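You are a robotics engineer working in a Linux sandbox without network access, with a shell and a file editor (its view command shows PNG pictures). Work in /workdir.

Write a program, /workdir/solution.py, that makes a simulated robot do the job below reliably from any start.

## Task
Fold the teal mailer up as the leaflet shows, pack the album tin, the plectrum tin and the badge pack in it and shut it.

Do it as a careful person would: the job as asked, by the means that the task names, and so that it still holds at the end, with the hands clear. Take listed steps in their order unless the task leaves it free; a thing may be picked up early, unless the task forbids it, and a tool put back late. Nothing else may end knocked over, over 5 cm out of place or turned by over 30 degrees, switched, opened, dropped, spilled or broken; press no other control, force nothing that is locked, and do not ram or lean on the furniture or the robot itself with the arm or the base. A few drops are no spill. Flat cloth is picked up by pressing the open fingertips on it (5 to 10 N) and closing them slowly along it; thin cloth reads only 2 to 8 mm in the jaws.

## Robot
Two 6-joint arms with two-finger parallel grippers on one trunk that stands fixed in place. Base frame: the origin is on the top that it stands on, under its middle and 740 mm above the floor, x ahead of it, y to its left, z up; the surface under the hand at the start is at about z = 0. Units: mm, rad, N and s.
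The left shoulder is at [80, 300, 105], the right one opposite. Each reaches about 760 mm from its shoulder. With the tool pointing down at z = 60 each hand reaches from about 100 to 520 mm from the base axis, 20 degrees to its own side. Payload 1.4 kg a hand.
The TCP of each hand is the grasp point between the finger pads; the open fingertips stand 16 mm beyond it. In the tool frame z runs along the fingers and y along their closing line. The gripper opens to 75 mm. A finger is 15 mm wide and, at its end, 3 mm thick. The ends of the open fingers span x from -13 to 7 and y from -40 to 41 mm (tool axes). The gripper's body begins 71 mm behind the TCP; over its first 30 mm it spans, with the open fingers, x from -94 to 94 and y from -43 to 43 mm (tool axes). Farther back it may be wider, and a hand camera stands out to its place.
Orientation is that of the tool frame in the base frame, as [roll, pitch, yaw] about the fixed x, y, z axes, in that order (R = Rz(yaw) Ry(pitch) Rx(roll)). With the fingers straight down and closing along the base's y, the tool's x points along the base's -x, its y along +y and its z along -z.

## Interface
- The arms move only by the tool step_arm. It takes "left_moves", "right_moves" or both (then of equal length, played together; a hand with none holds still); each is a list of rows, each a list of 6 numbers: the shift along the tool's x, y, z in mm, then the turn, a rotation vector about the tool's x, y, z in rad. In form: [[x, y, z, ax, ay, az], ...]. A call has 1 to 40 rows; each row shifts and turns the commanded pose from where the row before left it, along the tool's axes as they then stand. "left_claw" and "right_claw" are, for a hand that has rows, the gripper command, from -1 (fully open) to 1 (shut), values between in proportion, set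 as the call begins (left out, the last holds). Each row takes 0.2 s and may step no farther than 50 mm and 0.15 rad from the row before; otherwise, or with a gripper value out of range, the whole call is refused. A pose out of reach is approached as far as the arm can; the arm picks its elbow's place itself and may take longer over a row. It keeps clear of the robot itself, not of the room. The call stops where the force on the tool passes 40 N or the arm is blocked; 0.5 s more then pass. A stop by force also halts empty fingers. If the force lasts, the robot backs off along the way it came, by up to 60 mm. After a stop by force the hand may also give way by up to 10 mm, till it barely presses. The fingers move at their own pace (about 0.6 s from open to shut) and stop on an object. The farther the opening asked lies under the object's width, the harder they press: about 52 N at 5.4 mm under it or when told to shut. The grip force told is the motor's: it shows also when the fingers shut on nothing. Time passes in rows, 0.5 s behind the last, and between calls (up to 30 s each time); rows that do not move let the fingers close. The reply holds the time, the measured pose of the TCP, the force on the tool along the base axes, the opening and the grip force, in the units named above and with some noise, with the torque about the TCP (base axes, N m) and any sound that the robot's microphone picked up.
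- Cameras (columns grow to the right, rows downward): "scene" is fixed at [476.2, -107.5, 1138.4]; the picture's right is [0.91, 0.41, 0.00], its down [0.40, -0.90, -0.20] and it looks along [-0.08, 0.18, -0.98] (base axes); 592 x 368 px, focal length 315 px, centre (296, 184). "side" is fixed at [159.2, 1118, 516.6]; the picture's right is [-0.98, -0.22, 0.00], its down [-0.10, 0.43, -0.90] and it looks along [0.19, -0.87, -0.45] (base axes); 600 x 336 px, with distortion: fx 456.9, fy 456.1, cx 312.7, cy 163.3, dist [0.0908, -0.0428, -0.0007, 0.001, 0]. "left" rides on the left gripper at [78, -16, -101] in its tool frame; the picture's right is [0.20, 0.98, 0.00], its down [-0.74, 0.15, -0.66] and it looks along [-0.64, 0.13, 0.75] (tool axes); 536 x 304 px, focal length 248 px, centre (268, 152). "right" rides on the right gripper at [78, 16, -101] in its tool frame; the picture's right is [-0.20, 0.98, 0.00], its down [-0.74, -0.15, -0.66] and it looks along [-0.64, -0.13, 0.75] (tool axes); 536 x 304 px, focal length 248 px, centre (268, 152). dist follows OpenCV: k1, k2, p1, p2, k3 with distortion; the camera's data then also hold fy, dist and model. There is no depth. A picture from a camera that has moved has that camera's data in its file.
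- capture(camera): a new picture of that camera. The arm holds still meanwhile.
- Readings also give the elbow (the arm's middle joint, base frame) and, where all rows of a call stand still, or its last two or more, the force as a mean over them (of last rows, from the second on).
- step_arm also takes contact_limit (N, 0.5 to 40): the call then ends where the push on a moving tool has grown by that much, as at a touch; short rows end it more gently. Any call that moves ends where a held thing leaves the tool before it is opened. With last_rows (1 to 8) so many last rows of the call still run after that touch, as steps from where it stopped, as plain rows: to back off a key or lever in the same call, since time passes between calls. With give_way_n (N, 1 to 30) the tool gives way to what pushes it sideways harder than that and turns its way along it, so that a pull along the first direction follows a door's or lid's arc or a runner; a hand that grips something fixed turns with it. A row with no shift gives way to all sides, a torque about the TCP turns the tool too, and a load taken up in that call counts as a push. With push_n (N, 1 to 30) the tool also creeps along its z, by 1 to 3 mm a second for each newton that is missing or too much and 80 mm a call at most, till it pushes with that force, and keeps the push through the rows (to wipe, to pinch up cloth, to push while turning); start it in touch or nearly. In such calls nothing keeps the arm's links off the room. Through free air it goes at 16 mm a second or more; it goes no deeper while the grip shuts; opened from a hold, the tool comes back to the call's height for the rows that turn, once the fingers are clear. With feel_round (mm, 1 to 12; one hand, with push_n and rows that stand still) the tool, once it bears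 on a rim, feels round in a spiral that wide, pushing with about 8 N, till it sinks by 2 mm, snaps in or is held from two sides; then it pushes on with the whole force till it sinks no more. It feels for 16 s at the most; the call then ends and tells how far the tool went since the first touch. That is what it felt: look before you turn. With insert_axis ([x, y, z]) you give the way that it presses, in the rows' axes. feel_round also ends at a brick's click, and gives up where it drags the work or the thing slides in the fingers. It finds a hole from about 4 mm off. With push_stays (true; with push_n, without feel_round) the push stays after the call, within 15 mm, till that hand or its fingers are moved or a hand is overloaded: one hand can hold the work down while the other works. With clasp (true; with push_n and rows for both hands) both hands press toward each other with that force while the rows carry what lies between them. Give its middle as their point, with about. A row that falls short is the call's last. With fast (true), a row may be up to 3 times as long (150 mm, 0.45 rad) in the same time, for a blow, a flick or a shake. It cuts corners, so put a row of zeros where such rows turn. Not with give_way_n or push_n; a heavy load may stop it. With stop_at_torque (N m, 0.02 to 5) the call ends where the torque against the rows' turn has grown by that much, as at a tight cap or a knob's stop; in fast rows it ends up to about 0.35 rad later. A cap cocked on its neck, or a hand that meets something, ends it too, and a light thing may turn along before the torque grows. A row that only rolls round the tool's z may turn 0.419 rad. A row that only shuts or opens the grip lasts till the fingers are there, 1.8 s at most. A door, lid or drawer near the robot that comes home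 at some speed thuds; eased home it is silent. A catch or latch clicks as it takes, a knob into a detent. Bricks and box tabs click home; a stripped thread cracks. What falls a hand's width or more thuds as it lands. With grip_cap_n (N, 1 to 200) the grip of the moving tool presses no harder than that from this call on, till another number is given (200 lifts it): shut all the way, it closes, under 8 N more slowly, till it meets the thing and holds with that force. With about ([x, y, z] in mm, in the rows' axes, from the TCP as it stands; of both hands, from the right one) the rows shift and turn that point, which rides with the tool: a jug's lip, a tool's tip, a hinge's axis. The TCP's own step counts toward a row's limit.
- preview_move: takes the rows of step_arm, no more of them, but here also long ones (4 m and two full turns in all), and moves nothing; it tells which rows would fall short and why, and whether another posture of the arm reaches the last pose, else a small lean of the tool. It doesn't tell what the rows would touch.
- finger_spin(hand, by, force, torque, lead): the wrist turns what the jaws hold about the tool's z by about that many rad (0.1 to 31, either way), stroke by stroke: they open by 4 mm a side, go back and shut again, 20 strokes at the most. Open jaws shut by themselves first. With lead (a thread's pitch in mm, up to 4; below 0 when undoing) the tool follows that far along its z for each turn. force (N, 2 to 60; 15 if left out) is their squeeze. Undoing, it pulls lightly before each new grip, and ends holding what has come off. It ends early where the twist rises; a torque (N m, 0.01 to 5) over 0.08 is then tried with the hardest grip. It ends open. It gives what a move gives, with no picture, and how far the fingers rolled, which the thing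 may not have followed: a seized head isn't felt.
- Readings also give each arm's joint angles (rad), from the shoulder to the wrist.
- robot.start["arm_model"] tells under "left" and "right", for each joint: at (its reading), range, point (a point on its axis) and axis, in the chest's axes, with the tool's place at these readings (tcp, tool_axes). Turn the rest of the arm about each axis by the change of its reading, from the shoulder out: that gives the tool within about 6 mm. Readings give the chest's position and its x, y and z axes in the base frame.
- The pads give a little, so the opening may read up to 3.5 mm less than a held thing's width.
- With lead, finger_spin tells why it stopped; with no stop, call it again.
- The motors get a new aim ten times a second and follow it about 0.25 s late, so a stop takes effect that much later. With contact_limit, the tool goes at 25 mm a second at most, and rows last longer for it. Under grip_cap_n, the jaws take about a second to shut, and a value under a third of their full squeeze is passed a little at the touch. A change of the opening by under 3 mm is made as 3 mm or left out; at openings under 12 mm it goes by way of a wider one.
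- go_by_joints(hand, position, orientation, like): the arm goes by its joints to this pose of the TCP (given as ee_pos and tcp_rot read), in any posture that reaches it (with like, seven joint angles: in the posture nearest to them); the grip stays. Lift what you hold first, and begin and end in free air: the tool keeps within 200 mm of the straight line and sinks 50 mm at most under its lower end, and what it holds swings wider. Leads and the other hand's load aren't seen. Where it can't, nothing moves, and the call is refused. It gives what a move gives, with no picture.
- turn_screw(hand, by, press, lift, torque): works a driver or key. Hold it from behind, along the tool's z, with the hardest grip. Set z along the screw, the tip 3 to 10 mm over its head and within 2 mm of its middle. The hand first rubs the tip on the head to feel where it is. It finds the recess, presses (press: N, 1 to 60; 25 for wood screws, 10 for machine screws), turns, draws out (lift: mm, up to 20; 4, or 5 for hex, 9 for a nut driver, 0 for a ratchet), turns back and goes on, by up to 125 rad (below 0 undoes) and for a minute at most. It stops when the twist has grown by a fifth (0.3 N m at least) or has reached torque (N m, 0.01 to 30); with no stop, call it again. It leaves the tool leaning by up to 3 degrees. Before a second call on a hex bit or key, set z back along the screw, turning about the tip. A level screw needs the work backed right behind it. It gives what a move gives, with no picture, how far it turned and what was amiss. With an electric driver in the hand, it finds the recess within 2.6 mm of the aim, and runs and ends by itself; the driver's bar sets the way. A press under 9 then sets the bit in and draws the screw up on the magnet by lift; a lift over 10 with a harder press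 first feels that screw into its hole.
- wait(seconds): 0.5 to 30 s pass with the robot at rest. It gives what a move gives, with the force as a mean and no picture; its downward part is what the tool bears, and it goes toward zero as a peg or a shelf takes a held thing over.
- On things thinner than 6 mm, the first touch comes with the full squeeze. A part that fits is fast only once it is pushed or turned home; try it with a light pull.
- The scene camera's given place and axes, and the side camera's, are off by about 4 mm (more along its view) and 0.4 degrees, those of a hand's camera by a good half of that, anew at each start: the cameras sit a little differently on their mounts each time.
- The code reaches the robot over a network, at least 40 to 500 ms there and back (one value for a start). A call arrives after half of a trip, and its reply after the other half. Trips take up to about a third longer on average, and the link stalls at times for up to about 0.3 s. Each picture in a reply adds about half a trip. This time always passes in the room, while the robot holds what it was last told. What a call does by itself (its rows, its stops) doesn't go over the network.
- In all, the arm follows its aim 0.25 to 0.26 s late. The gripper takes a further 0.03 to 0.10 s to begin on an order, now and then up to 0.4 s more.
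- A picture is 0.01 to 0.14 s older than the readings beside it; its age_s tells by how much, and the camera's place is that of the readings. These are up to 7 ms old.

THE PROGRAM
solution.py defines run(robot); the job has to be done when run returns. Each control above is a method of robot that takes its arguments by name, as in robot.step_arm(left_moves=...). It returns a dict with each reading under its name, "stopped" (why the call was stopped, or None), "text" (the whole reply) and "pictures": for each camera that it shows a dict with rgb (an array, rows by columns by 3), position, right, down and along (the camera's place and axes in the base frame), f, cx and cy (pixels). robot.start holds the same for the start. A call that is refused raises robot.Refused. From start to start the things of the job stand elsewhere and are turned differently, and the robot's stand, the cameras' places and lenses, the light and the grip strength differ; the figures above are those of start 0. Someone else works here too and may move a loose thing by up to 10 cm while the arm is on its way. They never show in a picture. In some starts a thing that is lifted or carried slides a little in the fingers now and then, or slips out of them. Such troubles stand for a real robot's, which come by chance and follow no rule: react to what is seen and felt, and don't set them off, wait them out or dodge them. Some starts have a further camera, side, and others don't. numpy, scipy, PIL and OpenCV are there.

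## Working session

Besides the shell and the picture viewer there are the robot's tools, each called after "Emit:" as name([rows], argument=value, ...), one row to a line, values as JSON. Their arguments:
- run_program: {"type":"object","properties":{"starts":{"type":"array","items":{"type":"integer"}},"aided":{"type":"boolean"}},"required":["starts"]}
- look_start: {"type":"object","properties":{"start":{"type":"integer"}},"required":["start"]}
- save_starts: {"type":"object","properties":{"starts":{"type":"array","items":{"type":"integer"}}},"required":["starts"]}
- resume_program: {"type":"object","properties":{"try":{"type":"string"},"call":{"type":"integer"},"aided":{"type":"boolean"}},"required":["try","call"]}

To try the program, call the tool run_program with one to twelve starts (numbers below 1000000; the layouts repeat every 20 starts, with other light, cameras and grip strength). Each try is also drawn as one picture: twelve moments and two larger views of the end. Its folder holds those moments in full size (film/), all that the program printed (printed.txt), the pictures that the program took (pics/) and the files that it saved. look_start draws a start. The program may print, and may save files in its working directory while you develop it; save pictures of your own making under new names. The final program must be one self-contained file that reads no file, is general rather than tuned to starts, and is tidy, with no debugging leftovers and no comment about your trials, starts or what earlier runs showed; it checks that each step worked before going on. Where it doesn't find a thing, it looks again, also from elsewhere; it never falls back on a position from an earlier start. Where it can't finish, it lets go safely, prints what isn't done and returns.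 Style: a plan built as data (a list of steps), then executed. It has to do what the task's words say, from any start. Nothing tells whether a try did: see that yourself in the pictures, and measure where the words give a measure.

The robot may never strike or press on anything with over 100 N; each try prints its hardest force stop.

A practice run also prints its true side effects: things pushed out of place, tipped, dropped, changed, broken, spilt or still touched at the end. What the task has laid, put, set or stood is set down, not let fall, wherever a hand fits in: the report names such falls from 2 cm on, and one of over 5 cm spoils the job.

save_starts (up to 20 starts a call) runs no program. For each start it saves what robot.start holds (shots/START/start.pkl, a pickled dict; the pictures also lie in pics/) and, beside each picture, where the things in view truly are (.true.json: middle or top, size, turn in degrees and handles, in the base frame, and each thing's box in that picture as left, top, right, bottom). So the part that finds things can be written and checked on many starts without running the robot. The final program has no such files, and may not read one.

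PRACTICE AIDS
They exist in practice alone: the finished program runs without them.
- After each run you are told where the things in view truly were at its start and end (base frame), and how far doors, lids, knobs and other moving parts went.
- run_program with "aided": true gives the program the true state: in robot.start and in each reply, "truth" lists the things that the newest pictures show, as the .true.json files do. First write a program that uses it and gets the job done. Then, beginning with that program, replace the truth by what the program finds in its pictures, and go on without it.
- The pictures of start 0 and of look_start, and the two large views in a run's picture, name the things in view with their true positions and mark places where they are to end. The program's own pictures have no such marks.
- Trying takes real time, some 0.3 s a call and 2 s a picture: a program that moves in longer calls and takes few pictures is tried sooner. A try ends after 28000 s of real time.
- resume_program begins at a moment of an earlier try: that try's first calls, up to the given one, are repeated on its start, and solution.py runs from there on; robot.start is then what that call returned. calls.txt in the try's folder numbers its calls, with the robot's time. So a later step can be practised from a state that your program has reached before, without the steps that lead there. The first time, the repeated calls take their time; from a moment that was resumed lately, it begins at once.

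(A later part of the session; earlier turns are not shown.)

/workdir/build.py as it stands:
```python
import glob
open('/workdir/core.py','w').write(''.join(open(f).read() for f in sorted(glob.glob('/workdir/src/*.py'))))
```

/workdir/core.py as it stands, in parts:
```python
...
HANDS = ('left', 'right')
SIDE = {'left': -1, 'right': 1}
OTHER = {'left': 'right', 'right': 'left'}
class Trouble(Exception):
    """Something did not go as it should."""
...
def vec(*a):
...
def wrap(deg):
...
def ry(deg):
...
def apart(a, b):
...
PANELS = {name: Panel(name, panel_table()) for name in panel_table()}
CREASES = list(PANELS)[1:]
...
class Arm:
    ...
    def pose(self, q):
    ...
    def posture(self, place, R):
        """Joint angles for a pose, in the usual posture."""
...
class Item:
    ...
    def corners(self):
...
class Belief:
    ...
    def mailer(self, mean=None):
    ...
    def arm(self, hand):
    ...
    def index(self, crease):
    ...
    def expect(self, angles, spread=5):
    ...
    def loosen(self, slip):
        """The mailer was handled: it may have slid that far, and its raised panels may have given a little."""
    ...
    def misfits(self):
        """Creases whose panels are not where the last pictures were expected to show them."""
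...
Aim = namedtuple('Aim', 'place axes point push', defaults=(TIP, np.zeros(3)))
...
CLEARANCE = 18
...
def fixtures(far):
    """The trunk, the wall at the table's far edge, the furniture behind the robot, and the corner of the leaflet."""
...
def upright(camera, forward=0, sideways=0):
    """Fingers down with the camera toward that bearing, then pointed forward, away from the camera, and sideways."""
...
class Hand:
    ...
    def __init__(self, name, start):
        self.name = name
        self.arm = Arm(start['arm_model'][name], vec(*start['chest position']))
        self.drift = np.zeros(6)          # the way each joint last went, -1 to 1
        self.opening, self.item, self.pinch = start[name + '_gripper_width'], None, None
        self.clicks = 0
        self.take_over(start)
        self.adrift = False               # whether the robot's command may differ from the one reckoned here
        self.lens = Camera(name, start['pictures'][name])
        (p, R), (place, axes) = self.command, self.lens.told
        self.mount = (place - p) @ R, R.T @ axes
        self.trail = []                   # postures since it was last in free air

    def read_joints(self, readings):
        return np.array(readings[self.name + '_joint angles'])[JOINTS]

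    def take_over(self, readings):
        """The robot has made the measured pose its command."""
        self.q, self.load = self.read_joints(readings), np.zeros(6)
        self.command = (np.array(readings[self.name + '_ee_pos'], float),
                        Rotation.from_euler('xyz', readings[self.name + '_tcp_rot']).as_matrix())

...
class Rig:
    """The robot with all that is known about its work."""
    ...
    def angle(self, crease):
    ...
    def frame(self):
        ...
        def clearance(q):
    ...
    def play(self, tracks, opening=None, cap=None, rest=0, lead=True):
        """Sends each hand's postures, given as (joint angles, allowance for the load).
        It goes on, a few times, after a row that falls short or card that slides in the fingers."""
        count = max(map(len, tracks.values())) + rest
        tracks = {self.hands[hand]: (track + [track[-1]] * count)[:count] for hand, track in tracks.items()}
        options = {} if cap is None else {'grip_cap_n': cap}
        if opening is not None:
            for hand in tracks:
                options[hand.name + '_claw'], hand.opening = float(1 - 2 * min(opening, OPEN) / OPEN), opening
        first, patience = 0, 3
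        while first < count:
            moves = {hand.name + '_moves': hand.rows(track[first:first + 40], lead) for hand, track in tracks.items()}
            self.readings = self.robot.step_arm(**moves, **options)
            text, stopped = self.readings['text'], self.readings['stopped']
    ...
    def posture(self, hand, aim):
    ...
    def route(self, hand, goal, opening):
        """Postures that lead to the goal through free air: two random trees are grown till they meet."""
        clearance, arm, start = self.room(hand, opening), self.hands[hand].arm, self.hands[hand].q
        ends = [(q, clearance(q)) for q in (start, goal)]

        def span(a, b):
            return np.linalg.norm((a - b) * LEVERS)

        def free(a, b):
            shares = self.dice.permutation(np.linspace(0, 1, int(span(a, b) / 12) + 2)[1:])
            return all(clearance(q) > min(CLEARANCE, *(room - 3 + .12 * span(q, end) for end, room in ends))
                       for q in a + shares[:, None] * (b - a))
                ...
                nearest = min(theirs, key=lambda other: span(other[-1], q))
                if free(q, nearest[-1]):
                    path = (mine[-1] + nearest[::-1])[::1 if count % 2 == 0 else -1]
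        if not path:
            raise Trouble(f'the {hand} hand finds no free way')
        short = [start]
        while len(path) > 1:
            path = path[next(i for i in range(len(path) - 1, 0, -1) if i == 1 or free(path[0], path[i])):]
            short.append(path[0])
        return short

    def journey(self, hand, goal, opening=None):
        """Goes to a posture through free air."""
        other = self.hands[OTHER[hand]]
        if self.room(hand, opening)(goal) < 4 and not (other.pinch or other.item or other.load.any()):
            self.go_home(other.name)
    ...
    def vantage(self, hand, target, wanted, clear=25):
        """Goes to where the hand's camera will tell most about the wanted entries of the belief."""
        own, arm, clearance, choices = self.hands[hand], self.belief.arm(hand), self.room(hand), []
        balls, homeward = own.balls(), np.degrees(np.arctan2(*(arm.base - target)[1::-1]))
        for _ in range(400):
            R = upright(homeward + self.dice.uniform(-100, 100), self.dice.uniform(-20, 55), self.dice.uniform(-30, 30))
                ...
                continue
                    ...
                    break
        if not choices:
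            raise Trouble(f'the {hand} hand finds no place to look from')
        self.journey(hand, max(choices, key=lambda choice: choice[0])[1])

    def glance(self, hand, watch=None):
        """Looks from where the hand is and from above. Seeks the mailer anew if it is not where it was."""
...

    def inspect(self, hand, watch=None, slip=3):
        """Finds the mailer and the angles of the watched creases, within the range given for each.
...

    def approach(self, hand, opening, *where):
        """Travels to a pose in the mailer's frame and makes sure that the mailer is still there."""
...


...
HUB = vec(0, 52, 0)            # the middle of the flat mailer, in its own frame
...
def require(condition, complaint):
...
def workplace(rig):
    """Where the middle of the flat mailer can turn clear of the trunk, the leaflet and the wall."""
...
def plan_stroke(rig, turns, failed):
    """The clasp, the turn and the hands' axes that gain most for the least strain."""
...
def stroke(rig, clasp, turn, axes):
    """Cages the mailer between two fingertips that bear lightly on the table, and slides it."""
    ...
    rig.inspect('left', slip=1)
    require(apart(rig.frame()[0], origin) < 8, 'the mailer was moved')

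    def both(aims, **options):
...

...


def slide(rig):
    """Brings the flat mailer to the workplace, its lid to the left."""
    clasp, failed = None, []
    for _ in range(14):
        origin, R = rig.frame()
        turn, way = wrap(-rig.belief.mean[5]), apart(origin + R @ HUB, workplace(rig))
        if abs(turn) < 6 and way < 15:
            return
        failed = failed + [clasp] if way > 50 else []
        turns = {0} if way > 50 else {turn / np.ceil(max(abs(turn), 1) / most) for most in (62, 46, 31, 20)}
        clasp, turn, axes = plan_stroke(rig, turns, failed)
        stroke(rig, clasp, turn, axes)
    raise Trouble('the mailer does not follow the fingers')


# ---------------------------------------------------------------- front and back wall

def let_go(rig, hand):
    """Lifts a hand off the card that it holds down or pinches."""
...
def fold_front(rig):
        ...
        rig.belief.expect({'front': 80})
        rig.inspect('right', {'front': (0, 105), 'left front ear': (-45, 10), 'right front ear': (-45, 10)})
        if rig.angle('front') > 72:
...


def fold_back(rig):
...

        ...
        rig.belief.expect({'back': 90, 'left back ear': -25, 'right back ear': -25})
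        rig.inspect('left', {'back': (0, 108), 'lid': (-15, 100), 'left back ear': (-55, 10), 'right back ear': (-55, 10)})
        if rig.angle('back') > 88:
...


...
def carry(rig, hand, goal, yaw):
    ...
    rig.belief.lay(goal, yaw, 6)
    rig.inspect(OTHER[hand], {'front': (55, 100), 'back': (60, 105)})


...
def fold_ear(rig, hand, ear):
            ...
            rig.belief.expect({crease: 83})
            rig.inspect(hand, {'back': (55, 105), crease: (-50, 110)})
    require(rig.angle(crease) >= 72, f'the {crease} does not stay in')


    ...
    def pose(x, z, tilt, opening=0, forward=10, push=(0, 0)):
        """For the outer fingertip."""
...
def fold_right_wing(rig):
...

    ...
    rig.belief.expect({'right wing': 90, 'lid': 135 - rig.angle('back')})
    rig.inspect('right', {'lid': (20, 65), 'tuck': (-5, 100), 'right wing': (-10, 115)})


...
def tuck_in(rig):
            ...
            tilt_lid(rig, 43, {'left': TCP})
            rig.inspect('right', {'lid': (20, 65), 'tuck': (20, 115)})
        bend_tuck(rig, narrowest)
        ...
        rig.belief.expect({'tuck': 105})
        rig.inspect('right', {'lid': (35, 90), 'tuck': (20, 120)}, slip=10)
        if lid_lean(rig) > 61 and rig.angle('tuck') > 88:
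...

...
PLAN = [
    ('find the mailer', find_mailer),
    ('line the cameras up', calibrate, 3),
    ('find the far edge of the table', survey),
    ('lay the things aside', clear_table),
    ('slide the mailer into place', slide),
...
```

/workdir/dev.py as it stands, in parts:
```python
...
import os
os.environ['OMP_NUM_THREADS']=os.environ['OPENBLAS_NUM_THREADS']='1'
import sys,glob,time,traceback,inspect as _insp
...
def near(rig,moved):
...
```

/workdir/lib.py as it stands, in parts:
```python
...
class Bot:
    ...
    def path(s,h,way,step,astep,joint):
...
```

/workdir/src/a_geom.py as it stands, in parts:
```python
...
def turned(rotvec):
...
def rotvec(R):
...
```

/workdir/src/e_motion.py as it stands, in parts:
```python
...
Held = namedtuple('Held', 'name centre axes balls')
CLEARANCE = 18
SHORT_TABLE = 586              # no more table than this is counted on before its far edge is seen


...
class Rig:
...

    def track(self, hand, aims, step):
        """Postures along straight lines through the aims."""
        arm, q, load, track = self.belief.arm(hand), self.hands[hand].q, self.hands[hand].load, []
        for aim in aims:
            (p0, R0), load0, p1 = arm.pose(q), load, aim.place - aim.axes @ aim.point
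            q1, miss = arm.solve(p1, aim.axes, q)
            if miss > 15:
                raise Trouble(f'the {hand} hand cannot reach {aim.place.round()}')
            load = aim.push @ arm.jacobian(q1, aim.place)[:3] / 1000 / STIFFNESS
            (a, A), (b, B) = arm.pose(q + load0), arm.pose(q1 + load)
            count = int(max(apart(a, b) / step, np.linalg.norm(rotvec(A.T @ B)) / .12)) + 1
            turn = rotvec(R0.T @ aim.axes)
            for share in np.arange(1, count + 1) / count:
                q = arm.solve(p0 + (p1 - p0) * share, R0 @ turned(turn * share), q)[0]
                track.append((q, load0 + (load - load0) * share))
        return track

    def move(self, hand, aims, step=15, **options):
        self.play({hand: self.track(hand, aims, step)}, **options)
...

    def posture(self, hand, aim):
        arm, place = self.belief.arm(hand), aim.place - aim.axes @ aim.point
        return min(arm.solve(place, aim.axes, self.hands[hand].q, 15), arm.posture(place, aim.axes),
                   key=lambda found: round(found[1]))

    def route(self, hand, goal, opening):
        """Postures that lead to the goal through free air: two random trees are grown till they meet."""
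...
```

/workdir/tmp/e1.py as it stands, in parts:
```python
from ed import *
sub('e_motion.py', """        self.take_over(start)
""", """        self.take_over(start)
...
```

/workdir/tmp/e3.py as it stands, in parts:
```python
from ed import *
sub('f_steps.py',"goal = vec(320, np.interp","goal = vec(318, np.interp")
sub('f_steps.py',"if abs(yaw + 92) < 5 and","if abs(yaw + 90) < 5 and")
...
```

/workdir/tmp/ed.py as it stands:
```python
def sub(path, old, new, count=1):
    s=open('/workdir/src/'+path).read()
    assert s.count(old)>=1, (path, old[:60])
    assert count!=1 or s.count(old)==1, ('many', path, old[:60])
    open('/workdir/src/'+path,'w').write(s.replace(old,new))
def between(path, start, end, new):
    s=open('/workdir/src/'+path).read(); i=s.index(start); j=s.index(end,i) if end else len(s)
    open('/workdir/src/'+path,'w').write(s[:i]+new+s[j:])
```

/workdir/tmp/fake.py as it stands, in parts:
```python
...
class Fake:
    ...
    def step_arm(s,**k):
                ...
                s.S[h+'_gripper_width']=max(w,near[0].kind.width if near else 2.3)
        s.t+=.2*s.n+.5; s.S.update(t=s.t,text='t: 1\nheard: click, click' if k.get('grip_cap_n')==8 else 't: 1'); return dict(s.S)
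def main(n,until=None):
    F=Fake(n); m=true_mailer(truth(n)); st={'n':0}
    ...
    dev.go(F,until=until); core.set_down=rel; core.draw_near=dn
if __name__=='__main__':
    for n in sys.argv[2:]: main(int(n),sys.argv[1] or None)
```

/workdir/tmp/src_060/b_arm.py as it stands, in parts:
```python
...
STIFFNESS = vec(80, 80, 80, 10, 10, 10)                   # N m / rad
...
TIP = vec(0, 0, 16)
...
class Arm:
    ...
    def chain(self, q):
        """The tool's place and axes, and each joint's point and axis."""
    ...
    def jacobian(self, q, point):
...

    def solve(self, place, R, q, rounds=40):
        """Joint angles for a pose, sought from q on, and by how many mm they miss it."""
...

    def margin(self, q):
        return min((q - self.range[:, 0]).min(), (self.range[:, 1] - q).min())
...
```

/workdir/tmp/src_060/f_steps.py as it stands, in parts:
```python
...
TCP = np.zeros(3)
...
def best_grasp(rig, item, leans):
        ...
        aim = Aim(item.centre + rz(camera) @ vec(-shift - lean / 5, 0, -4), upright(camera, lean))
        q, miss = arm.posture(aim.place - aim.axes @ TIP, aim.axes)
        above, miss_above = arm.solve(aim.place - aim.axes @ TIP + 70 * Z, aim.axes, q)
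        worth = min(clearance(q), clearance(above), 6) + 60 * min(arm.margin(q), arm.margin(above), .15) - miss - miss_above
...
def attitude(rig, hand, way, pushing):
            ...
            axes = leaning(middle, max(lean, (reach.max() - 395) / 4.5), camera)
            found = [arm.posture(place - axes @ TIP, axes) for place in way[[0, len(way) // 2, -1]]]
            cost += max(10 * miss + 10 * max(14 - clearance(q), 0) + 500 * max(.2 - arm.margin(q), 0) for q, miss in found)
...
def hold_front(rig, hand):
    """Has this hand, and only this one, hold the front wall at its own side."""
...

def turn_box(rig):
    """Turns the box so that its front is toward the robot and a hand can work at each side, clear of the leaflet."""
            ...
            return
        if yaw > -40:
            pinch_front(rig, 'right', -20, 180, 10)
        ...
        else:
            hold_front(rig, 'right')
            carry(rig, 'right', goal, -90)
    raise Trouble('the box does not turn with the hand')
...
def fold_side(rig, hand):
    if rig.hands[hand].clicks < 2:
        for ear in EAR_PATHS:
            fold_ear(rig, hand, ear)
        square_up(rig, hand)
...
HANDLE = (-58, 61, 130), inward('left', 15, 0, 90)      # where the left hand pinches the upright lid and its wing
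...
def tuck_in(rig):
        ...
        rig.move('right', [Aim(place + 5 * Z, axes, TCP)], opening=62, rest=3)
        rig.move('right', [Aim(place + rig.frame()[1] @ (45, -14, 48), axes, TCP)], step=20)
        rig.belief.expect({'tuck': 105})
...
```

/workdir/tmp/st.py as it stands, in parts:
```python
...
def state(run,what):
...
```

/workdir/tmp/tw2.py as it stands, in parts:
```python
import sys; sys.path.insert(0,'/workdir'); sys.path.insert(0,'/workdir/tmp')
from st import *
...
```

```bash
cd /workdir; cat > tmp/e2.py <<'E'
from ed import *
sub('e_motion.py', """        def free(a, b):
            shares = self.dice.permutation(np.linspace(0, 1, int(span(a, b) / 12) + 2)[1:])
            return all(clearance(q) > min(CLEARANCE, *(room""", """        def free(a, b, least=CLEARANCE):
            shares = self.dice.permutation(np.linspace(0, 1, int(span(a, b) / 12) + 2)[1:])
            return all(clearance(q) > min(least, *(room""")
sub('e_motion.py', """            short.append(path[0])
        return short
""", """            short.append(path[0])
        for _, i, share in itertools.product(range(3), range(1, len(short) - 1), (.5, .25)):
            q = short[i] + share * ((short[i - 1] + short[i + 1]) / 2 - short[i])
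            if free(short[i - 1], q, 1.5 * CLEARANCE) and free(q, short[i + 1], 1.5 * CLEARANCE):
                short[i] = q
        return short
""")
sub('e_motion.py', "two random trees are grown till they meet.\"\"\"", "two random trees are grown till they meet,\n        and the way through them is drawn taut.\"\"\"")
sub('e_motion.py', """        if not choices:
            raise Trouble(f'the {hand} hand finds no place to look from')
        self.journey(hand, max(choices, key=lambda choice: choice[0])[1])
""", """        if choices:
            self.journey(hand, max(choices, key=lambda choice: choice[0])[1])
        return bool(choices)
""")
sub('e_motion.py', "will tell most about the wanted entries of the belief.", "will tell most about the wanted entries of the belief, if it can.")
between('e_motion.py', "    def inspect(", "    def approach(", '''    def inspect(self, hand, watch=None, slip=3, also=None):
        """Finds the mailer and the angles of the watched creases, within the range given for each.
        An angle that is not as expected has to be seen twice. The creases in also, and those that don't fit
        the pictures, are watched as well, but not insisted on."""
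        belief, needed, fitted = self.belief, set(watch or ()), False
        watch, guesses = (watch or {}) | (also or {}), {crease: [self.angle(crease)] for crease in CREASES}
        belief.loosen(slip)
        for count in range(6):
            belief.expect({crease: guesses[crease][-1] for crease in watch}, 10)
            panels = [belief.mailer().slabs[list(PANELS).index(name)] for name in watch or ['floor']]
            target = np.mean([R @ panel.corners.mean(0) + t for panel, R, t in panels], 0)
            if not count or self.vantage(hand, target, [0, 1, 5] + [belief.index(crease) for crease in watch]):
                fitted = self.glance(hand, watch)
                for crease in filter(belief.sure_of, list(watch) if fitted else ()):
                    if np.abs(np.subtract(guesses[crease], self.angle(crease))).min() < 9:
                        del watch[crease]
                    guesses[crease].append(self.angle(crease))
                for crease in belief.misfits() if count < 3 else ():
                    watch.setdefault(crease, (max(self.angle(crease) - 90, -50), min(self.angle(crease) + 40, 120)))
            if fitted and not (watch if count < 3 else needed & set(watch)):
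                return belief.expect({crease: guesses[crease][-1] for crease in watch}, 6)
        raise Trouble('the cameras do not make out the ' + ' and the '.join(needed & set(watch) or ['mailer']))

''')
f='f_steps.py'
sub(f, "rig.inspect('right', {'front': (0, 105), 'left front ear': (-45, 10), 'right front ear': (-45, 10)})",
       "rig.inspect('right', {'front': (0, 105)}, also={f'{hand} front ear': (-55, 10) for hand in HANDS})")
sub(f, "rig.inspect('left', {'back': (0, 108), 'lid': (-15, 100), 'left back ear': (-55, 10), 'right back ear': (-55, 10)})",
       "rig.inspect('left', {'back': (0, 108)}, also={'lid': (-15, 100)} | {f'{hand} back ear': (-55, 10) for hand in HANDS})")
sub(f, "rig.inspect(OTHER[hand], {'front': (55, 100), 'back': (60, 105)})", "rig.inspect(OTHER[hand], also={'front': (55, 100), 'back': (60, 105)})")
sub(f, "rig.inspect(hand, {'back': (55, 105), crease: (-50, 110)})", "rig.inspect(hand, {crease: (-50, 110)}, also={'back': (55, 105)})")
sub(f, "rig.inspect('right', {'lid': (20, 65), 'tuck': (-5, 100), 'right wing': (-10, 115)})",
       "rig.inspect('right', {'lid': (20, 65)}, also={'tuck': (-5, 100), 'right wing': (-10, 115)})")
sub(f, "rig.inspect('right', {'lid': (20, 65), 'tuck': (20, 115)})", "rig.inspect('right', {'lid': (20, 65)}, also={'tuck': (20, 115)})")
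sub(f, "rig.inspect('right', {'lid': (35, 90), 'tuck': (20, 120)}, slip=10)", "rig.inspect('right', {'lid': (35, 90)}, 10, also={'tuck': (20, 120)})")
sub(f, """    require(apart(rig.frame()[0], origin) < 8, 'the mailer was moved')
""", """    if apart(rig.frame()[0], origin) > 8:
        return
""")
between(f, "def slide(rig):", "# ---------------------------------------------------------------- front and back", '''def slide(rig):
    """Brings the flat mailer to the workplace, its lid to the left. After a stroke that gained little
    another clasp is preferred, and a rougher fit will do."""
    clasp, failed, before = None, [], np.inf
    for _ in range(14):
        origin, R = rig.frame()
        turn, way = wrap(-rig.belief.mean[5]), apart(origin + R @ HUB, workplace(rig))
        stuck, before = way + 3 * abs(turn) > before - 12, way + 3 * abs(turn)
        if abs(turn) < 6 + 2 * stuck and way < 16 + 8 * stuck:
            return
        failed = failed + [clasp] if way > 50 or stuck else []
        turns = {0} if way > 50 else {turn / np.ceil(max(abs(turn), 1) / most) for most in (62, 46, 31, 20)}
        clasp, turn, axes = plan_stroke(rig, turns, failed)
        stroke(rig, clasp, turn, axes)
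    raise Trouble('the mailer does not follow the fingers')


''')
E
cd tmp; python e2.py; cd ..; python build.py
cat > tmp/dry2.py <<'E'
"""dry run from a saved state with the box put elsewhere: reports least joint margin, fixture room, failures"""
import sys,os; sys.path.insert(0,'/workdir'); sys.path.insert(0,'/workdir/tmp')
os.environ['OMP_NUM_THREADS']=os.environ['OPENBLAS_NUM_THREADS']='1'
from st import *
import core, dev
core.Rig.journey=dev._journey; core.stroke=dev._stroke
class Fake:
    class Refused(Exception): pass
    def __init__(s,rig): s.rig=rig; s.m={}; s.near={}; s.step=''
    def step_arm(s,**k):
        rig=s.rig; S=dict(rig.readings)
        for h in HANDS:
            if h+'_moves' in k:
                H=rig.hands[h]; Q=np.array([x[0] for x in H.sent]); M=np.minimum(Q-H.arm.range[:,0],H.arm.range[:,1]-Q).min(0)
                key=s.step; s.m[key]=min(s.m.get(key,(9,)),(round(M.min(),2),h[0]+str(M.argmin()+1)))
                S[h+'_joint angles']=list(np.insert(H.q,2,0)); S[h+'_ee_pos']=H.command[0]; S[h+'_tcp_rot']=Rotation.from_matrix(H.command[1]).as_euler('xyz')
            if h+'_claw' in k: S[h+'_gripper_width']=max(37.5*(1-k[h+'_claw']),2.3)
        for w in dev.near(rig,{h:len(k[h+'_moves']) for h in HANDS if h+'_moves' in k}).split():
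            import re; a,b=re.match(r'NEAR:(.*?[a-zA-Z]\d??)(-?\d+)$',w).groups(); s.near[a]=min(s.near.get(a,99),int(b))
        S.update(stopped=None,text='t: 1\nheard: click, click' if k.get('grip_cap_n')==8 else 't: 1'); return S
    def go_by_joints(s,**k): return s.rig.readings
def dry(run,first,last,pose=None,far=None):
    rig,T=state(run,first); F=rig.robot=Fake(rig)
    for H in rig.hands.values(): H.adrift=False
    core.Rig.inspect=lambda *a,**k:None
    if far: rig.far=far; rig.fixtures=fixtures(far)
    if pose: rig.belief.mean[[0,1,5]]=pose
    for h in HANDS:
        H=rig.hands[h]; H.pinch=None; H.load=np.zeros(6); H.q=rig.posture(h,Aim(vec(265,-443*SIDE[h],150),upright(180-35*SIDE[h],10)))[0]; H.command=H.arm.pose(H.q); rig.readings[h+'_joint angles']=list(np.insert(H.q,2,0))
    names=[p[0] for p in core.PLAN]; i=[n.startswith(first) for n in names].index(True); j=[n.startswith(last) for n in names].index(True); err=''
    for step in core.PLAN[i:j+1]:
        F.step=step[0]
        try: step[1](rig,*step[2:])
        except Trouble as e: err=f'FAIL {step[0]}: {e}'; break
    return f"{pose} {far} "+' '.join(f'{m[0]}{m[1]}' for m in F.m.values())+' '+str({k:v for k,v in F.near.items() if v<4})+' '+err
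def job(a): return dry(*a)
if __name__=='__main__':
    import multiprocessing as mp
    run,first,last,far=sys.argv[1:5]; poses=eval(sys.argv[5])
    with mp.Pool(os.cpu_count()) as P:
        for o in P.imap(job,[(run,first,last,p,int(far)) for p in poses]): print(o)
E
nproc; cd tmp; time python dry2.py 060_start29 "fold the left wing" "shut" 735 "[(x,y,a) for x in (295,318,340) for y in (5,-18,-42,-60) for a in (-97,-90,-83)]"
```

```text
2
(295, 5, -97) 735 0.02l4 0.24l5 0.12l3 0.1l3 {'rfore-behind': -35} 
(295, 5, -90) 735 0.19r4 0.25r4 0.03l3 0.02l3 {} 
(295, 5, -83) 735 0.19r6 0.18l3 0.52r5 {} FAIL tuck the flap in: the left hand cannot reach [293.  79.  98.]
(295, -18, -97) 735 0.19r4 0.23r4 0.15l3 0.1l3 {'rfore-behind': -32} 
(295, -18, -90) 735 0.19r4 0.29l3 0.06l3 0.02l3 {} 
(295, -18, -83) 735 0.2r4 0.1r4 0.02l3 0.03l3 {'rfore-behind': -6} FAIL shut the lid: the left hand cannot reach [292. 111. 110.]
(295, -42, -97) 735 0.21l5 0.33l5 0.19l3 0.11l3 {'rfore-behind': -23} 
(295, -42, -90) 735 0.2r4 0.19r4 0.11l3 0.02l3 {'rfore-behind': -12} 
(295, -42, -83) 735 0.19r4 0.02r4 0.06l3 0.07l3 {'rfore-behind': -29} FAIL shut the lid: the left hand cannot reach [288.  90. 104.]
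(295, -60, -97) 735 0.19r4 0.27r4 0.22l3 0.13l3 {'rfore-behind': -17} 
(295, -60, -90) 735 0.2r4 0.09r4 0.15l3 0.05l3 {'rfore-behind': -30} 
(295, -60, -83) 735 0.19r4 0.14r4 {} FAIL fold the right wing: the right hand cannot reach [ 403. -179.  134.]
(318, 5, -97) 735 0.21r4 {} FAIL fold the left wing: the left hand cannot reach [422. 126. 130.]
(318, 5, -90) 735 0.19r4 0.3l5 0.11l3 0.05l3 {} 
(318, 5, -83) 735 0.1r4 0.09r4 0.03l3 0.04l3 {} FAIL shut the lid: the left hand cannot reach [311. 137. 104.]
(318, -18, -97) 735 0.17l4 0.13r6 0.23l3 0.17l3 {'rfore-behind': -7} 
(318, -18, -90) 735 0.2r4 0.11r4 0.14l3 0.06l3 {} 
(318, -18, -83) 735 0.1r4 0.05r4 0.07l3 0.08l3 {'rfore-behind': -2} FAIL shut the lid: the left hand cannot reach [311. 114. 104.]
(318, -42, -97) 735 0.1r4 0.09r4 0.27l3 0.19l3 {'rfore-behind': 1} 
(318, -42, -90) 735 0.2r4 0.16r4 0.19l3 0.09l3 {'rfore-behind': -13} 
(318, -42, -83) 735 0.2r4 0.19r4 {} FAIL fold the right wing: the right hand cannot reach [ 426. -161.  134.]
(318, -60, -97) 735 0.1r4 0.14r6 0.21r6 0.21l3 {'rfore-behind': -12} 
(318, -60, -90) 735 0.2r4 0.07r4 0.22l3 0.11l3 {'rfore-behind': -30} 
(318, -60, -83) 735 0.2r4 0.14r4 {} FAIL fold the right wing: the right hand cannot reach [ 426. -179.  134.]
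(340, 5, -97) 735 0.19r4 {'lfin-leaf': 2} FAIL fold the left wing: the left hand cannot reach [444. 126. 130.]
(340, 5, -90) 735 0.2r4 0.3l5 0.19l3 0.12l3 {} 
(340, 5, -83) 735 0.21r4 0.08r4 0.1l3 0.02l3 {} 
(340, -18, -97) 735 0.08l4 0.26l5 0.31l3 0.23l4 {'lJ5-leaf': -8} 
(340, -18, -90) 735 0.2r4 0.24r4 0.22l3 0.13l3 {} 
(340, -18, -83) 735 0.2r4 0.02r4 0.14l3 0.04l3 {} 
(340, -42, -97) 735 0.2r4 0.3l5 0.1r4 0.23l4 {'lJ5-leaf': -5} 
(340, -42, -90) 735 0.1r4 0.12r4 0.26l3 0.16l3 {'rfore-behind': -7} 
(340, -42, -83) 735 0.2r4 0.21r4 {} FAIL fold the right wing: the right hand cannot reach [ 448. -161.  134.]
(340, -60, -97) 735 0.2r4 0.25r4 0.37l4 0.23l4 {'lJ5-leaf': -2, 'rfore-behind': -11} 
(340, -60, -90) 735 0.19r4 0.03r4 0.3l3 0.18l3 {'rfore-behind': -22} 
(340, -60, -83) 735 0.2r4 0.12r4 {} FAIL fold the right wing: the right hand cannot reach [ 448. -179.  134.]
real	0m25.579s
user	0m43.951s
sys	0m0.198s
```

```bash
cd /workdir; grep -n "solve(\|\.posture(\|miss" src/*.py | cut -c1-170; cat > tmp/e3.py <<'E'
from ed import *
between('b_arm.py', "    def solve(", "    def margin(", '''    def solve(self, place, R, q, rounds=40, point=np.zeros(3)):
        """Joint angles that give the tool these axes and bring its point to place, sought from q on, and by how
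        many mm the hand misses that. At a joint's end the axes give way rather than the place."""
        low, high = self.range[:, 0] + .05, self.range[:, 1] - .05
        for _ in range(rounds):
            p0, R0, points, axes = self.chain(q)
            shift, turn = place - p0 - R0 @ point, cv2.Rodrigues(R @ R0.T)[0][:, 0]
            miss = np.hypot(np.linalg.norm(shift), 200 * np.linalg.norm(turn))
            if miss < .2:
                break
            J, error = np.vstack([np.cross(axes, p0 + R0 @ point - points).T, 70 * axes.T]), np.r_[shift, 70 * turn]
            step = J.T @ np.linalg.solve(J @ J.T + 25 * np.eye(6), error)
            if (held := (q <= low) & (step < 0) | (q >= high) & (step > 0)).any():
                J[:, held] = 0
                step = J.T @ np.linalg.solve(J @ J.T + 25 * np.eye(6), error)
            if np.abs(step).max() < 1e-4:
                break
            q = np.clip(q + step * min(1, .5 / np.abs(step).max()), low, high)
        return q, miss

    def posture(self, place, R, point=np.zeros(3)):
        """The same in the usual posture."""
        bearing = np.arctan2(*(place - self.base)[1::-1])
        camera = np.radians(wrap(np.degrees(np.arctan2(R[1, 0], R[0, 0]) - bearing) + 180))
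        tries = []
        for roll in (np.clip(camera, -1.5, 1.5), -np.clip(camera, -1.5, 1.5), 0):
            tries.append(self.solve(place, R, np.r_[-bearing, self.zero[1:5], roll], 25, point))
            if tries[-1][1] < .5:
                break
        return min(tries, key=lambda found: found[1])

''')
f='e_motion.py'
between(f, "    def track(", "    def move(", '''    def track(self, hand, aims, step):
        """Postures along straight lines through the aims."""
        arm, q, load, track = self.belief.arm(hand), self.hands[hand].q, self.hands[hand].load, []
        for aim in aims:
            (p0, R0), load0 = arm.pose(q), load
            q1, miss = arm.solve(aim.place, aim.axes, q, point=aim.point)
            if miss > NEAR_ENOUGH:
                raise Trouble(f'the {hand} hand cannot reach {aim.place.round()}')
            load = aim.push @ arm.jacobian(q1, aim.place)[:3] / 1000 / STIFFNESS
            (a, A), (b, B), (p1, R1) = arm.pose(q + load0), arm.pose(q1 + load), arm.pose(q1)
            count = int(max(apart(a, b) / step, np.linalg.norm(rotvec(A.T @ B)) / .12)) + 1
            turn = rotvec(R0.T @ R1)
            for share in np.arange(1, count + 1) / count:
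                q = arm.solve(p0 + (p1 - p0) * share, R0 @ turned(turn * share), q)[0]
                track.append((q, load0 + (load - load0) * share))
        return track

''')
between(f, "    def posture(", "    def route(", '''    def posture(self, hand, aim):
        arm = self.belief.arm(hand)
        return min(arm.solve(aim.place, aim.axes, self.hands[hand].q, 15, aim.point), arm.posture(aim.place, aim.axes, aim.point),
                   key=lambda found: round(found[1]))

''')
sub(f, """        if miss > 15:
""", """        if miss > NEAR_ENOUGH:
""")
sub(f, "CLEARANCE = 18\n", "CLEARANCE = 18\nNEAR_ENOUGH = 45               # by so much the hand's far end may miss an aim\n")
f='f_steps.py'
sub(f, "arm.posture(aim.place - aim.axes @ TIP, aim.axes)", "arm.posture(aim.place, aim.axes, TIP)")
sub(f, "arm.solve(aim.place - aim.axes @ TIP + 70 * Z, aim.axes, q)", "arm.solve(aim.place + 70 * Z, aim.axes, q, point=TIP)")
sub(f, "arm.posture(place - axes @ TIP, axes)", "arm.posture(place, axes, TIP)")
E
cd tmp; python e3.py; cd ..; python build.py; cd tmp; time python dry2.py 060_start29 "fold the left wing" "shut" 735 "[(x,y,a) for x in (305,330,355) for y in (5,-25,-55) for a in (-97,-90,-83)]"
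```

```text
src/b_arm.py:59:    def solve(self, place, R, q, rounds=40):
src/b_arm.py:60:        """Joint angles for a pose, sought from q on, and by how many mm they miss it."""
src/b_arm.py:68:            step = J.T @ np.linalg.solve(J @ J.T + 25 * np.eye(6), error)
src/b_arm.py:78:            tries.append(self.solve(place, R, np.r_[-bearing, self.zero[1:5], roll], 25))
src/d_belief.py:138:                step = np.linalg.solve(information, (J.T * weights) @ offsets + prior @ (centre - state))
src/e_motion.py:205:            q1, miss = arm.solve(p1, aim.axes, q)
src/e_motion.py:206:            if miss > 15:
src/e_motion.py:213:                q = arm.solve(p0 + (p1 - p0) * share, R0 @ turned(turn * share), q)[0]
src/e_motion.py:228:        return min(arm.solve(place, aim.axes, self.hands[hand].q, 15), arm.posture(place, aim.axes),
src/e_motion.py:292:        goal, miss = self.posture(hand, aim)
src/e_motion.py:293:        if miss > 15:
src/e_motion.py:339:            q, miss = arm.posture(place, R)
src/e_motion.py:340:            if miss < 1 and arm.margin(q) > .2 and abs(q[4] - np.pi / 2) < 1.2 and clearance(q) > clear:
src/f_steps.py:92:        q, miss = arm.posture(aim.place - aim.axes @ TIP, aim.axes)
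src/f_steps.py:93:        above, miss_above = arm.solve(aim.place - aim.axes @ TIP + 70 * Z, aim.axes, q)
src/f_steps.py:94:        worth = min(clearance(q), clearance(above), 6) + 60 * min(arm.margin(q), arm.margin(above), .15) - miss - miss_above
src/f_steps.py:261:            found = [arm.posture(place - axes @ TIP, axes) for place in way[[0, len(way) // 2, -1]]]
src/f_steps.py:262:            cost += max(10 * miss + 10 * max(14 - clearance(q), 0) + 500 * max(.2 - arm.margin(q), 0) for q, miss in found)
(305, 5, -97) 735 0.05l4 0.13r4 0.16l3 0.14l3 {'rfore-behind': -24} 
(305, 5, -90) 735 0.2r4 0.3l3 0.06l3 0.05l3 {} 
(305, 5, -83) 735 0.2r4 0.19r4 0.05l3 0.05l3 {'lfore-behind': -23} 
(305, -25, -97) 735 0.2r4 0.29l5 0.2l3 0.13l3 {'rfore-behind': -18} 
(305, -25, -90) 735 0.2r4 0.27r4 0.11l3 0.05l3 {'rfore-behind': 3} 
(305, -25, -83) 735 0.1r4 0.05r4 0.05l3 0.05l3 {'rfore-behind': -11} 
(305, -55, -97) 735 0.11r4 0.3r4 0.25l3 0.16l3 {'rfore-behind': -8} 
(305, -55, -90) 735 0.2r4 0.11r4 0.17l3 0.07l3 {'rfore-behind': -26} 
(305, -55, -83) 735 0.1r4 0.05r4 0.1r4 0.05l3 {'rfore-behind': -38} 
(330, 5, -97) 735 0.05l4 0.17r4 0.26l3 0.22l3 {'rfore-behind': 3} 
(330, 5, -90) 735 0.2r4 0.3l5 0.15l3 0.09l3 {} 
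(330, 5, -83) 735 0.21r4 0.12r4 0.07l3 0.05l3 {} 
(330, -25, -97) 735 0.1r4 0.28l5 0.29l3 0.22l3 {'lJ5-leaf': 2} 
(330, -25, -90) 735 0.2r4 0.23r4 0.19l3 0.11l3 {} 
(330, -25, -83) 735 0.2r4 0.05r4 0.12l3 0.05l3 {'rfore-behind': -3} 
(330, -55, -97) 735 0.2r4 0.29r4 0.33l3 0.23l4 {'rfore-behind': -8} 
(330, -55, -90) 735 0.2r4 0.07r4 0.25l3 0.14l3 {'rfore-behind': -22} 
(330, -55, -83) 735 0.2r4 0.05r4 0.19l3 0.07l3 {'rfore-behind': -26} 
(355, 5, -97) 735 0.21r4 {} FAIL fold the left wing: there is no room for the left hand
(355, 5, -90) 735 0.2r4 0.27r4 0.24l3 0.18l3 {} 
(355, 5, -83) 735 0.2r4 0.05r4 0.16l3 0.07l3 {} 
(355, -25, -97) 735 0.2r4 {} FAIL fold the left wing: there is no room for the left hand
(355, -25, -90) 735 0.1r4 0.17r4 0.28l3 0.19l3 {} 
(355, -25, -83) 735 0.2r4 0.05r4 0.21l3 0.1l3 {} 
(355, -55, -97) 735 0.2r4 0.26r4 0.4l4 0.12l6 {'lfin-leaf': 1, 'lJ5-leaf': -16, 'rfore-behind': -3} 
(355, -55, -90) 735 0.21r4 0.05r4 0.32l4 0.22l3 {'rfore-behind': -10} 
(355, -55, -83) 735 0.2r4 0.05r4 0.27l3 0.14l3 {'rfore-behind': -9} 
real	0m19.741s
user	0m37.077s
sys	0m0.157s
```

```bash
cd /workdir/tmp; cat > a5.py <<'E'
from dry2 import *
import inspect as I
old=Fake.step_arm
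def sa(s,**k):
    r=old(s,**k); rig=s.rig
    w=[f.function+':%d'%f.lineno for f in I.stack(0) if f.filename.endswith('core.py')][-2:]
    print(w,dev.near(rig,{h:len(k[h+'_moves']) for h in HANDS if h+'_moves' in k}),[(h[0],rig.hands[h].q.round(2).tolist(),rig.hands[h].arm.chain(rig.hands[h].q)[2][2].round().tolist()) for h in HANDS if h+'_moves' in k])
    return r
Fake.step_arm=sa
print(dry('060_start29','fold the left wing','shut',(318,-50,-90),735))
E
python a5.py | tail -24 | cut -c1-250
```

```text
['let_go:1454', 'fold_left_wing:1780']  [('r', [0.61, -0.17, 2.02, 0.99, 1.1, -0.86], [40.0, -314.0, 365.0])]
['approach:1108', 'fold_right_wing:1791']  [('r', [-0.22, 0.25, 1.67, 1.15, 0.47, -1.07], [143.0, -318.0, 361.0])]
['move:936', 'fold_right_wing:1792']  [('r', [0.12, -0.16, 2.14, 0.6, 0.59, -0.5], [39.0, -303.0, 366.0])]
['move_both:939', 'fold_right_wing:1794']  [('l', [0.5, -0.12, 2.6, -0.64, 0.69, -0.94], [51.0, 305.0, 367.0]), ('r', [0.14, -0.24, 2.37, 0.43, 0.6, -0.48], [18.0, -306.0, 362.0])]
['move_both:939', 'fold_right_wing:1796']  [('l', [0.52, -0.11, 2.65, -0.74, 0.72, -1.0], [51.0, 305.0, 367.0]), ('r', [-0.16, -0.2, 2.19, 0.99, 0.48, -0.97], [27.0, -295.0, 364.0])]
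['bend_tuck:1830', 'tuck_in:1843']  [('r', [0.48, -0.24, 1.74, 1.01, 0.91, -0.95], [23.0, -320.0, 362.0])]
['bend_tuck:1831', 'tuck_in:1843']  [('r', [0.55, -0.06, 1.87, 1.0, 1.01, -0.88], [65.0, -297.0, 369.0])]
['bend_tuck:1833', 'tuck_in:1843']  [('r', [0.54, -0.03, 1.85, 1.0, 1.01, -0.9], [70.0, -294.0, 369.0])]
['bend_tuck:1833', 'tuck_in:1843']  [('r', [0.56, -0.09, 1.93, 0.9, 1.06, -0.89], [57.0, -302.0, 368.0])]
['bend_tuck:1833', 'tuck_in:1843']  [('r', [0.59, -0.14, 2.0, 0.81, 1.11, -0.89], [46.0, -310.0, 366.0])]
['bend_tuck:1833', 'tuck_in:1843']  [('r', [0.61, -0.19, 2.07, 0.72, 1.17, -0.9], [35.0, -318.0, 364.0])]
['bend_tuck:1833', 'tuck_in:1843']  [('r', [0.63, -0.23, 2.13, 0.65, 1.21, -0.91], [28.0, -324.0, 362.0])]
['tilt_lid:1808', 'tuck_in:1844']  [('l', [0.6, 0.06, 2.85, -1.25, 0.83, -1.26], [90.0, 279.0, 369.0]), ('r', [0.83, -0.45, 2.57, 0.14, 1.54, -0.94], [-3.0, -370.0, 343.0])]
['move:936', 'tuck_in:1846']  [('r', [0.83, -0.46, 2.56, 0.17, 1.54, -0.94], [-4.0, -371.0, 342.0])]
['move:936', 'tuck_in:1847']  NEAR:rfore-behind-20 [('r', [0.72, -0.69, 2.48, 0.48, 1.45, -1.02], [-52.0, -397.0, 309.0])]
['travel:1013', 'shut_lid:1863']  NEAR:rfore-behind-0 [('r', [0.49, -0.22, 2.04, 0.75, 1.16, -1.07], [26.0, -318.0, 363.0])]
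['travel:1013', 'shut_lid:1863']  [('r', [0.45, -0.1, 1.86, 0.97, 1.0, -0.79], [55.0, -303.0, 368.0])]
['move:936', 'shut_lid:1864']  [('r', [0.48, -0.15, 2.04, 0.83, 1.01, -0.76], [43.0, -309.0, 366.0])]
['move:936', 'shut_lid:1867']  [('l', [0.59, 0.04, 2.84, -1.23, 0.83, -1.26], [86.0, 282.0, 369.0])]
['move:936', 'shut_lid:1868']  [('l', [0.49, -0.27, 2.96, -0.93, 0.93, -1.33], [15.0, 324.0, 359.0])]
['go_home:1017', 'shut_lid:1871']  [('l', [-0.62, -0.07, 1.71, 1.31, 1.56, -0.01], [62.0, 301.0, 368.0])]
['move:936', 'shut_lid:1872']  [('r', [0.49, -0.16, 2.18, 0.7, 1.01, -0.75], [42.0, -310.0, 366.0])]
['move:936', 'shut_lid:1873']  [('r', [0.11, -0.2, 1.9, 1.25, 0.88, -1.17], [27.0, -304.0, 364.0])]
(318, -50, -90) 735 0.2r4 0.12r4 0.2l3 0.1l3 {'rfore-behind': -20} 
```

View /workdir/start0/pics/000_side.png

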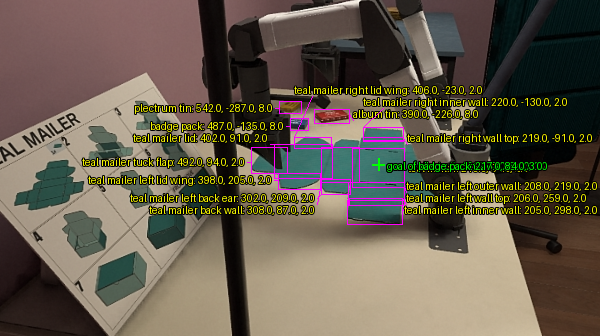

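```bash
cd /workdir/tmp; cat > e4.py <<'E'
from ed import *
f='f_steps.py'
sub(f,"Aim(place + rig.frame()[1] @ (45, -14, 48), axes, TCP)","Aim(place + rig.frame()[1] @ (32, -14, 52), axes @ ry(12), TCP)")
E
python e4.py; cd ..; python build.py; cd tmp; python dry2.py 060_start29 "fold the left wing" "shut" 586 "[(x,y,a) for x in (305,320,335) for y in (-25,-42,-58) for a in (-95,-90,-85)]" | cut -c1-170;  python dry2.py 060_start29 "fold the left wing" "shut" 684 "[(x,y,a) for x in (310,340) for y in (-5,-40) for a in (-95,-85)]" | cut -c1-170
```

```text
(305, -25, -95) 586 0.14l4 0.31l5 0.17l3 0.1l3 {'rfore-behind': -5} 
(305, -25, -90) 586 0.2r4 0.27r4 0.11l3 0.05l3 {} 
(305, -25, -85) 586 0.2r4 0.11r4 0.06l3 0.05l3 {} 
(305, -42, -95) 586 0.1r4 0.29r4 0.2l3 0.11l3 {'rfore-behind': 1} 
(305, -42, -90) 586 0.2r4 0.18r4 0.14l3 0.05l3 {} 
(305, -42, -85) 586 0.19r4 0.05r4 0.1l3 0.05l3 {} 
(305, -58, -95) 586 0.1r4 0.23r4 0.23l3 0.13l3 {} 
(305, -58, -90) 586 0.2r4 0.08r4 0.18l3 0.07l3 {} 
(305, -58, -85) 586 0.19r4 0.05r4 0.14l3 0.05l3 {} 
(320, -25, -95) 586 0.1r4 0.25r5 0.22l3 0.15l3 {} 
(320, -25, -90) 586 0.11l4 0.24r4 0.16l3 0.08l3 {} 
(320, -25, -85) 586 0.1r4 0.08r4 0.11l3 0.05l3 {} 
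(320, -42, -95) 586 0.1r4 0.12r4 0.25l3 0.16l3 {} 
(320, -42, -90) 586 0.2r4 0.16r4 0.19l3 0.09l3 {} 
(320, -42, -85) 586 0.1r4 0.05r4 0.15l3 0.05l3 {} 
(320, -58, -95) 586 0.17l4 0.22r4 0.28l3 0.18l3 {} 
(320, -58, -90) 586 0.2r4 0.07r4 0.23l3 0.12l3 {} 
(320, -58, -85) 586 0.1r4 0.05r4 0.18l3 0.07l3 {} 
(335, -25, -95) 586 0.2r4 0.29l5 0.28l3 0.2l3 {} 
(335, -25, -90) 586 0.2l4 0.21r4 0.21l3 0.12l3 {} 
(335, -25, -85) 586 0.2r4 0.05r4 0.16l3 0.06l3 {} 
(335, -42, -95) 586 0.2r4 0.21r4 0.3l3 0.19l4 {} 
(335, -42, -90) 586 0.2r4 0.13r4 0.24l3 0.14l3 {} 
(335, -42, -85) 586 0.2r4 0.05r4 0.19l3 0.08l3 {} 
(335, -58, -95) 586 0.2r4 0.21r4 0.33l3 0.23l3 {} 
(335, -58, -90) 586 0.1r4 0.05r4 0.27l3 0.12l4 {} 
(335, -58, -85) 586 0.2r4 0.05r4 0.23l3 0.11l3 {} 
(310, -5, -95) 684 0.19l4 0.27l5 0.16l3 0.11l3 {'rfore-behind': -6} 
(310, -5, -85) 684 0.2r4 0.2r4 0.05l3 0.05l3 {'lfore-behind': 3} 
(310, -40, -95) 684 0.1r4 0.26r4 0.21l3 0.13l3 {} 
(310, -40, -85) 684 0.19r4 0.05r4 0.11l3 0.05l3 {} 
(340, -5, -95) 684 0.1l4 0.26l5 0.27l3 0.21l3 {'lJ5-leaf': 0} 
(340, -5, -85) 684 0.21r4 0.12r4 0.14l3 0.06l3 {} 
(340, -40, -95) 684 0.2r4 0.3r4 0.32l3 0.23l3 {} 
(340, -40, -85) 684 0.2r4 0.05r4 0.2l3 0.09l3 {} 
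```

```bash
cd /workdir; grep -h "## END" runs/060_*/log.txt | cut -c1-220; cat > tmp/e5.py <<'E'
from ed import *
f='f_steps.py'
between(f,"def turn_box(rig):","        if yaw > -40:",'''def turn_box(rig, slack=1):
    """Turns the box so that its front is toward the robot and a hand can work at each side, clear of the leaflet."""
    goal = vec(320, np.interp(rig.far, [600, 680], [-42, -20]), 0)
    for _ in range(4):
        yaw = wrap(rig.belief.mean[5])
        if abs(yaw + 90) < 3 + 2 * slack and apart(rig.frame()[0], goal) < 12 * slack:
            return
''')
sub(f,"""    if rig.hands[hand].clicks < 2:
        for ear""","""    if rig.hands[hand].clicks < 2:
        turn_box(rig, 2)
        for ear""")
sub(f,"""    hold_front(rig, 'right')
    (_, _, z), axes = HANDLE""","""    turn_box(rig, 2)
    hold_front(rig, 'right')
    (_, _, z), axes = HANDLE""")
E
cd tmp; python e5.py; cd ..; python build.py; sed -i "s/class Fake:/class Fake:\n    def go_by_joints(s,**k): return dict(s.S)/" tmp/fake.py; time python tmp/fake.py "" 0 8 3; grep -E "MARGIN|NEAR|GAP|TIGHT|!!" /tmp/dry/log.txt | cut -c1-200 | sed -E 's/ e\[[^]]*\] F\[[^]]*\]//g' | head -50
```

```text
361 ## END t=410 cpu=36  @341,-95,0,-5
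473 ## END t=1046 cpu=77 F=89 B=91 L=91 T=88 lFE=90 lBE=90 lWg=103 lO=90 lW=80 lI=99 rFE=90 rBE=90 rWg=89 rO=90 rW=80 rI=100 @326,-26,0,-90
486 ## END t=916 cpu=93 F=89 B=91 L=91 T=88 lFE=90 lBE=90 lWg=103 lO=90 lW=81 lI=98 rFE=90 rBE=90 rWg=89 rO=90 rW=80 rI=99 @311,-13,0,-92
518 ## END t=958 cpu=84 F=90 B=89 T=18 lFE=90 lBE=90 lO=90 lW=80 lI=100 rFE=90 rBE=90 rO=90 rW=80 rI=99 @326,-13,0,-89
495 ## END t=870 cpu=81 F=89 B=91 L=91 T=88 lFE=90 lBE=90 lWg=103 lO=90 lW=81 lI=98 rFE=90 rBE=90 rWg=89 rO=90 rW=80 rI=99 @325,-22,0,-87
450 ## END t=824 cpu=86 F=91 B=90 T=16 lFE=90 lBE=90 lWg=172 lO=90 lW=80 lI=99 rFE=90 rBE=90 rO=90 rW=79 rI=100 @322,-64,0,-84
514 ## END t=966 cpu=106 F=89 B=91 L=91 T=88 lFE=90 lBE=90 lWg=103 lO=90 lW=80 lI=99 rFE=90 rBE=90 rWg=89 rO=90 rW=80 rI=99 @344,-22,0,-87
529 ## END t=886 cpu=90 F=91 B=89 T=17 lFE=90 lBE=90 lWg=-6 lO=90 lW=80 lI=100 rFE=90 rBE=90 rO=90 rW=80 rI=100 @329,-15,0,-91
462 ## END t=840 cpu=84 F=89 B=91 L=91 T=88 lFE=90 lBE=90 lWg=103 lO=90 lW=80 lI=99 rFE=90 rBE=90 rWg=89 rO=90 rW=80 rI=99 @334,-20,0,-87
487 ## END t=1080 cpu=93 F=89 B=91 L=91 T=88 lFE=90 lBE=90 lWg=103 lO=90 lW=81 lI=98 rFE=90 rBE=90 rWg=89 rO=90 rW=81 rI=99 @322,-27,0,-86
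446 ## END t=826 cpu=84 F=89 B=91 L=91 T=88 lFE=90 lBE=90 lWg=103 lO=90 lW=81 lI=99 rFE=90 rBE=90 rWg=89 rO=90 rW=80 rI=99 @323,-13,0,-88
458 ## END t=896 cpu=80 F=89 B=91 L=91 T=88 lFE=90 lBE=90 lWg=103 lO=90 lW=80 lI=99 rFE=90 rBE=90 rWg=89 rO=90 rW=80 rI=99 @325,-20,0,-90

379 

367 

372 
40    MARGIN right 0.05 [2.5 1.2 0.7 0.1 1.1 0.7]
122    TIGHT left {'other': -63, 'floor': 35} [317. -72.  54.]
165 fold_back  l[-48,7,27] GAP-6 NEAR:lcam-rpalm5 
166 fold_back  l[-48,5,23] GAP2 NEAR:lcam-rpalm3 
167 fold_back  l[-48,160,85] NEAR:lcam-rpalm4 
195 sweep_finger  l[-56,64,25] NEAR:lpalm-leaf3 
207    TIGHT left {'other': 7, 'front': 28} [241.  35. 118.]
261    TIGHT right {'other': 6, 'front': 33} [254. -75. 119.]
299    TIGHT right {'other': -55, 'front': 37} [286. -20. 130.]
111    TIGHT left {'other': -63, 'floor': 35} [307. -72.  54.]
142    TIGHT right {'pole': 4, 'other': 30} [165. -92.  55.]
143 hold_down>approach>travel  r[-160,15,40] w2.3 NEAR:rJ5-pole4 
146 hold_down  r[-160,15,3] NEAR:rJ5-pole4 
154 fold_back  l[-48,7,27] GAP-6 NEAR:lcam-rpalm5 
155 fold_back  l[-48,5,23] GAP2 NEAR:lcam-rpalm3 
156 fold_back  l[-48,160,85] NEAR:lcam-rpalm4 
159 let_go  r[-160,15,63] NEAR:rJ5-pole4 
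184 sweep_finger  l[-56,64,25] NEAR:lpalm-leaf5 
196    TIGHT left {'other': 7, 'front': 28} [241.  13. 118.]
213    MARGIN right 0.05 [2.6 1.7 1.3 0.1 0.7 0.3]
250    TIGHT right {'other': 6, 'front': 33} [254. -97. 119.]
288    TIGHT right {'other': -55, 'front': 37} [286. -42. 130.]
114    TIGHT left {'other': -64, 'floor': 35} [317. -72.  54.]
158 fold_back  l[-48,7,27] GAP-6 NEAR:lcam-rpalm5 
159 fold_back  l[-48,5,23] GAP2 NEAR:lcam-rpalm3 
160 fold_back  l[-48,160,85] NEAR:lcam-rpalm4 
188 sweep_finger  l[-56,64,25] NEAR:lpalm-leaf3 
200    TIGHT left {'other': 7, 'front': 28} [241.  35. 118.]
254    TIGHT right {'other': 6, 'front': 33} [254. -75. 119.]
293    TIGHT right {'other': -55, 'front': 37} [286. -20. 130.]
real	1m29.217s
user	1m25.297s
sys	0m0.196s
```

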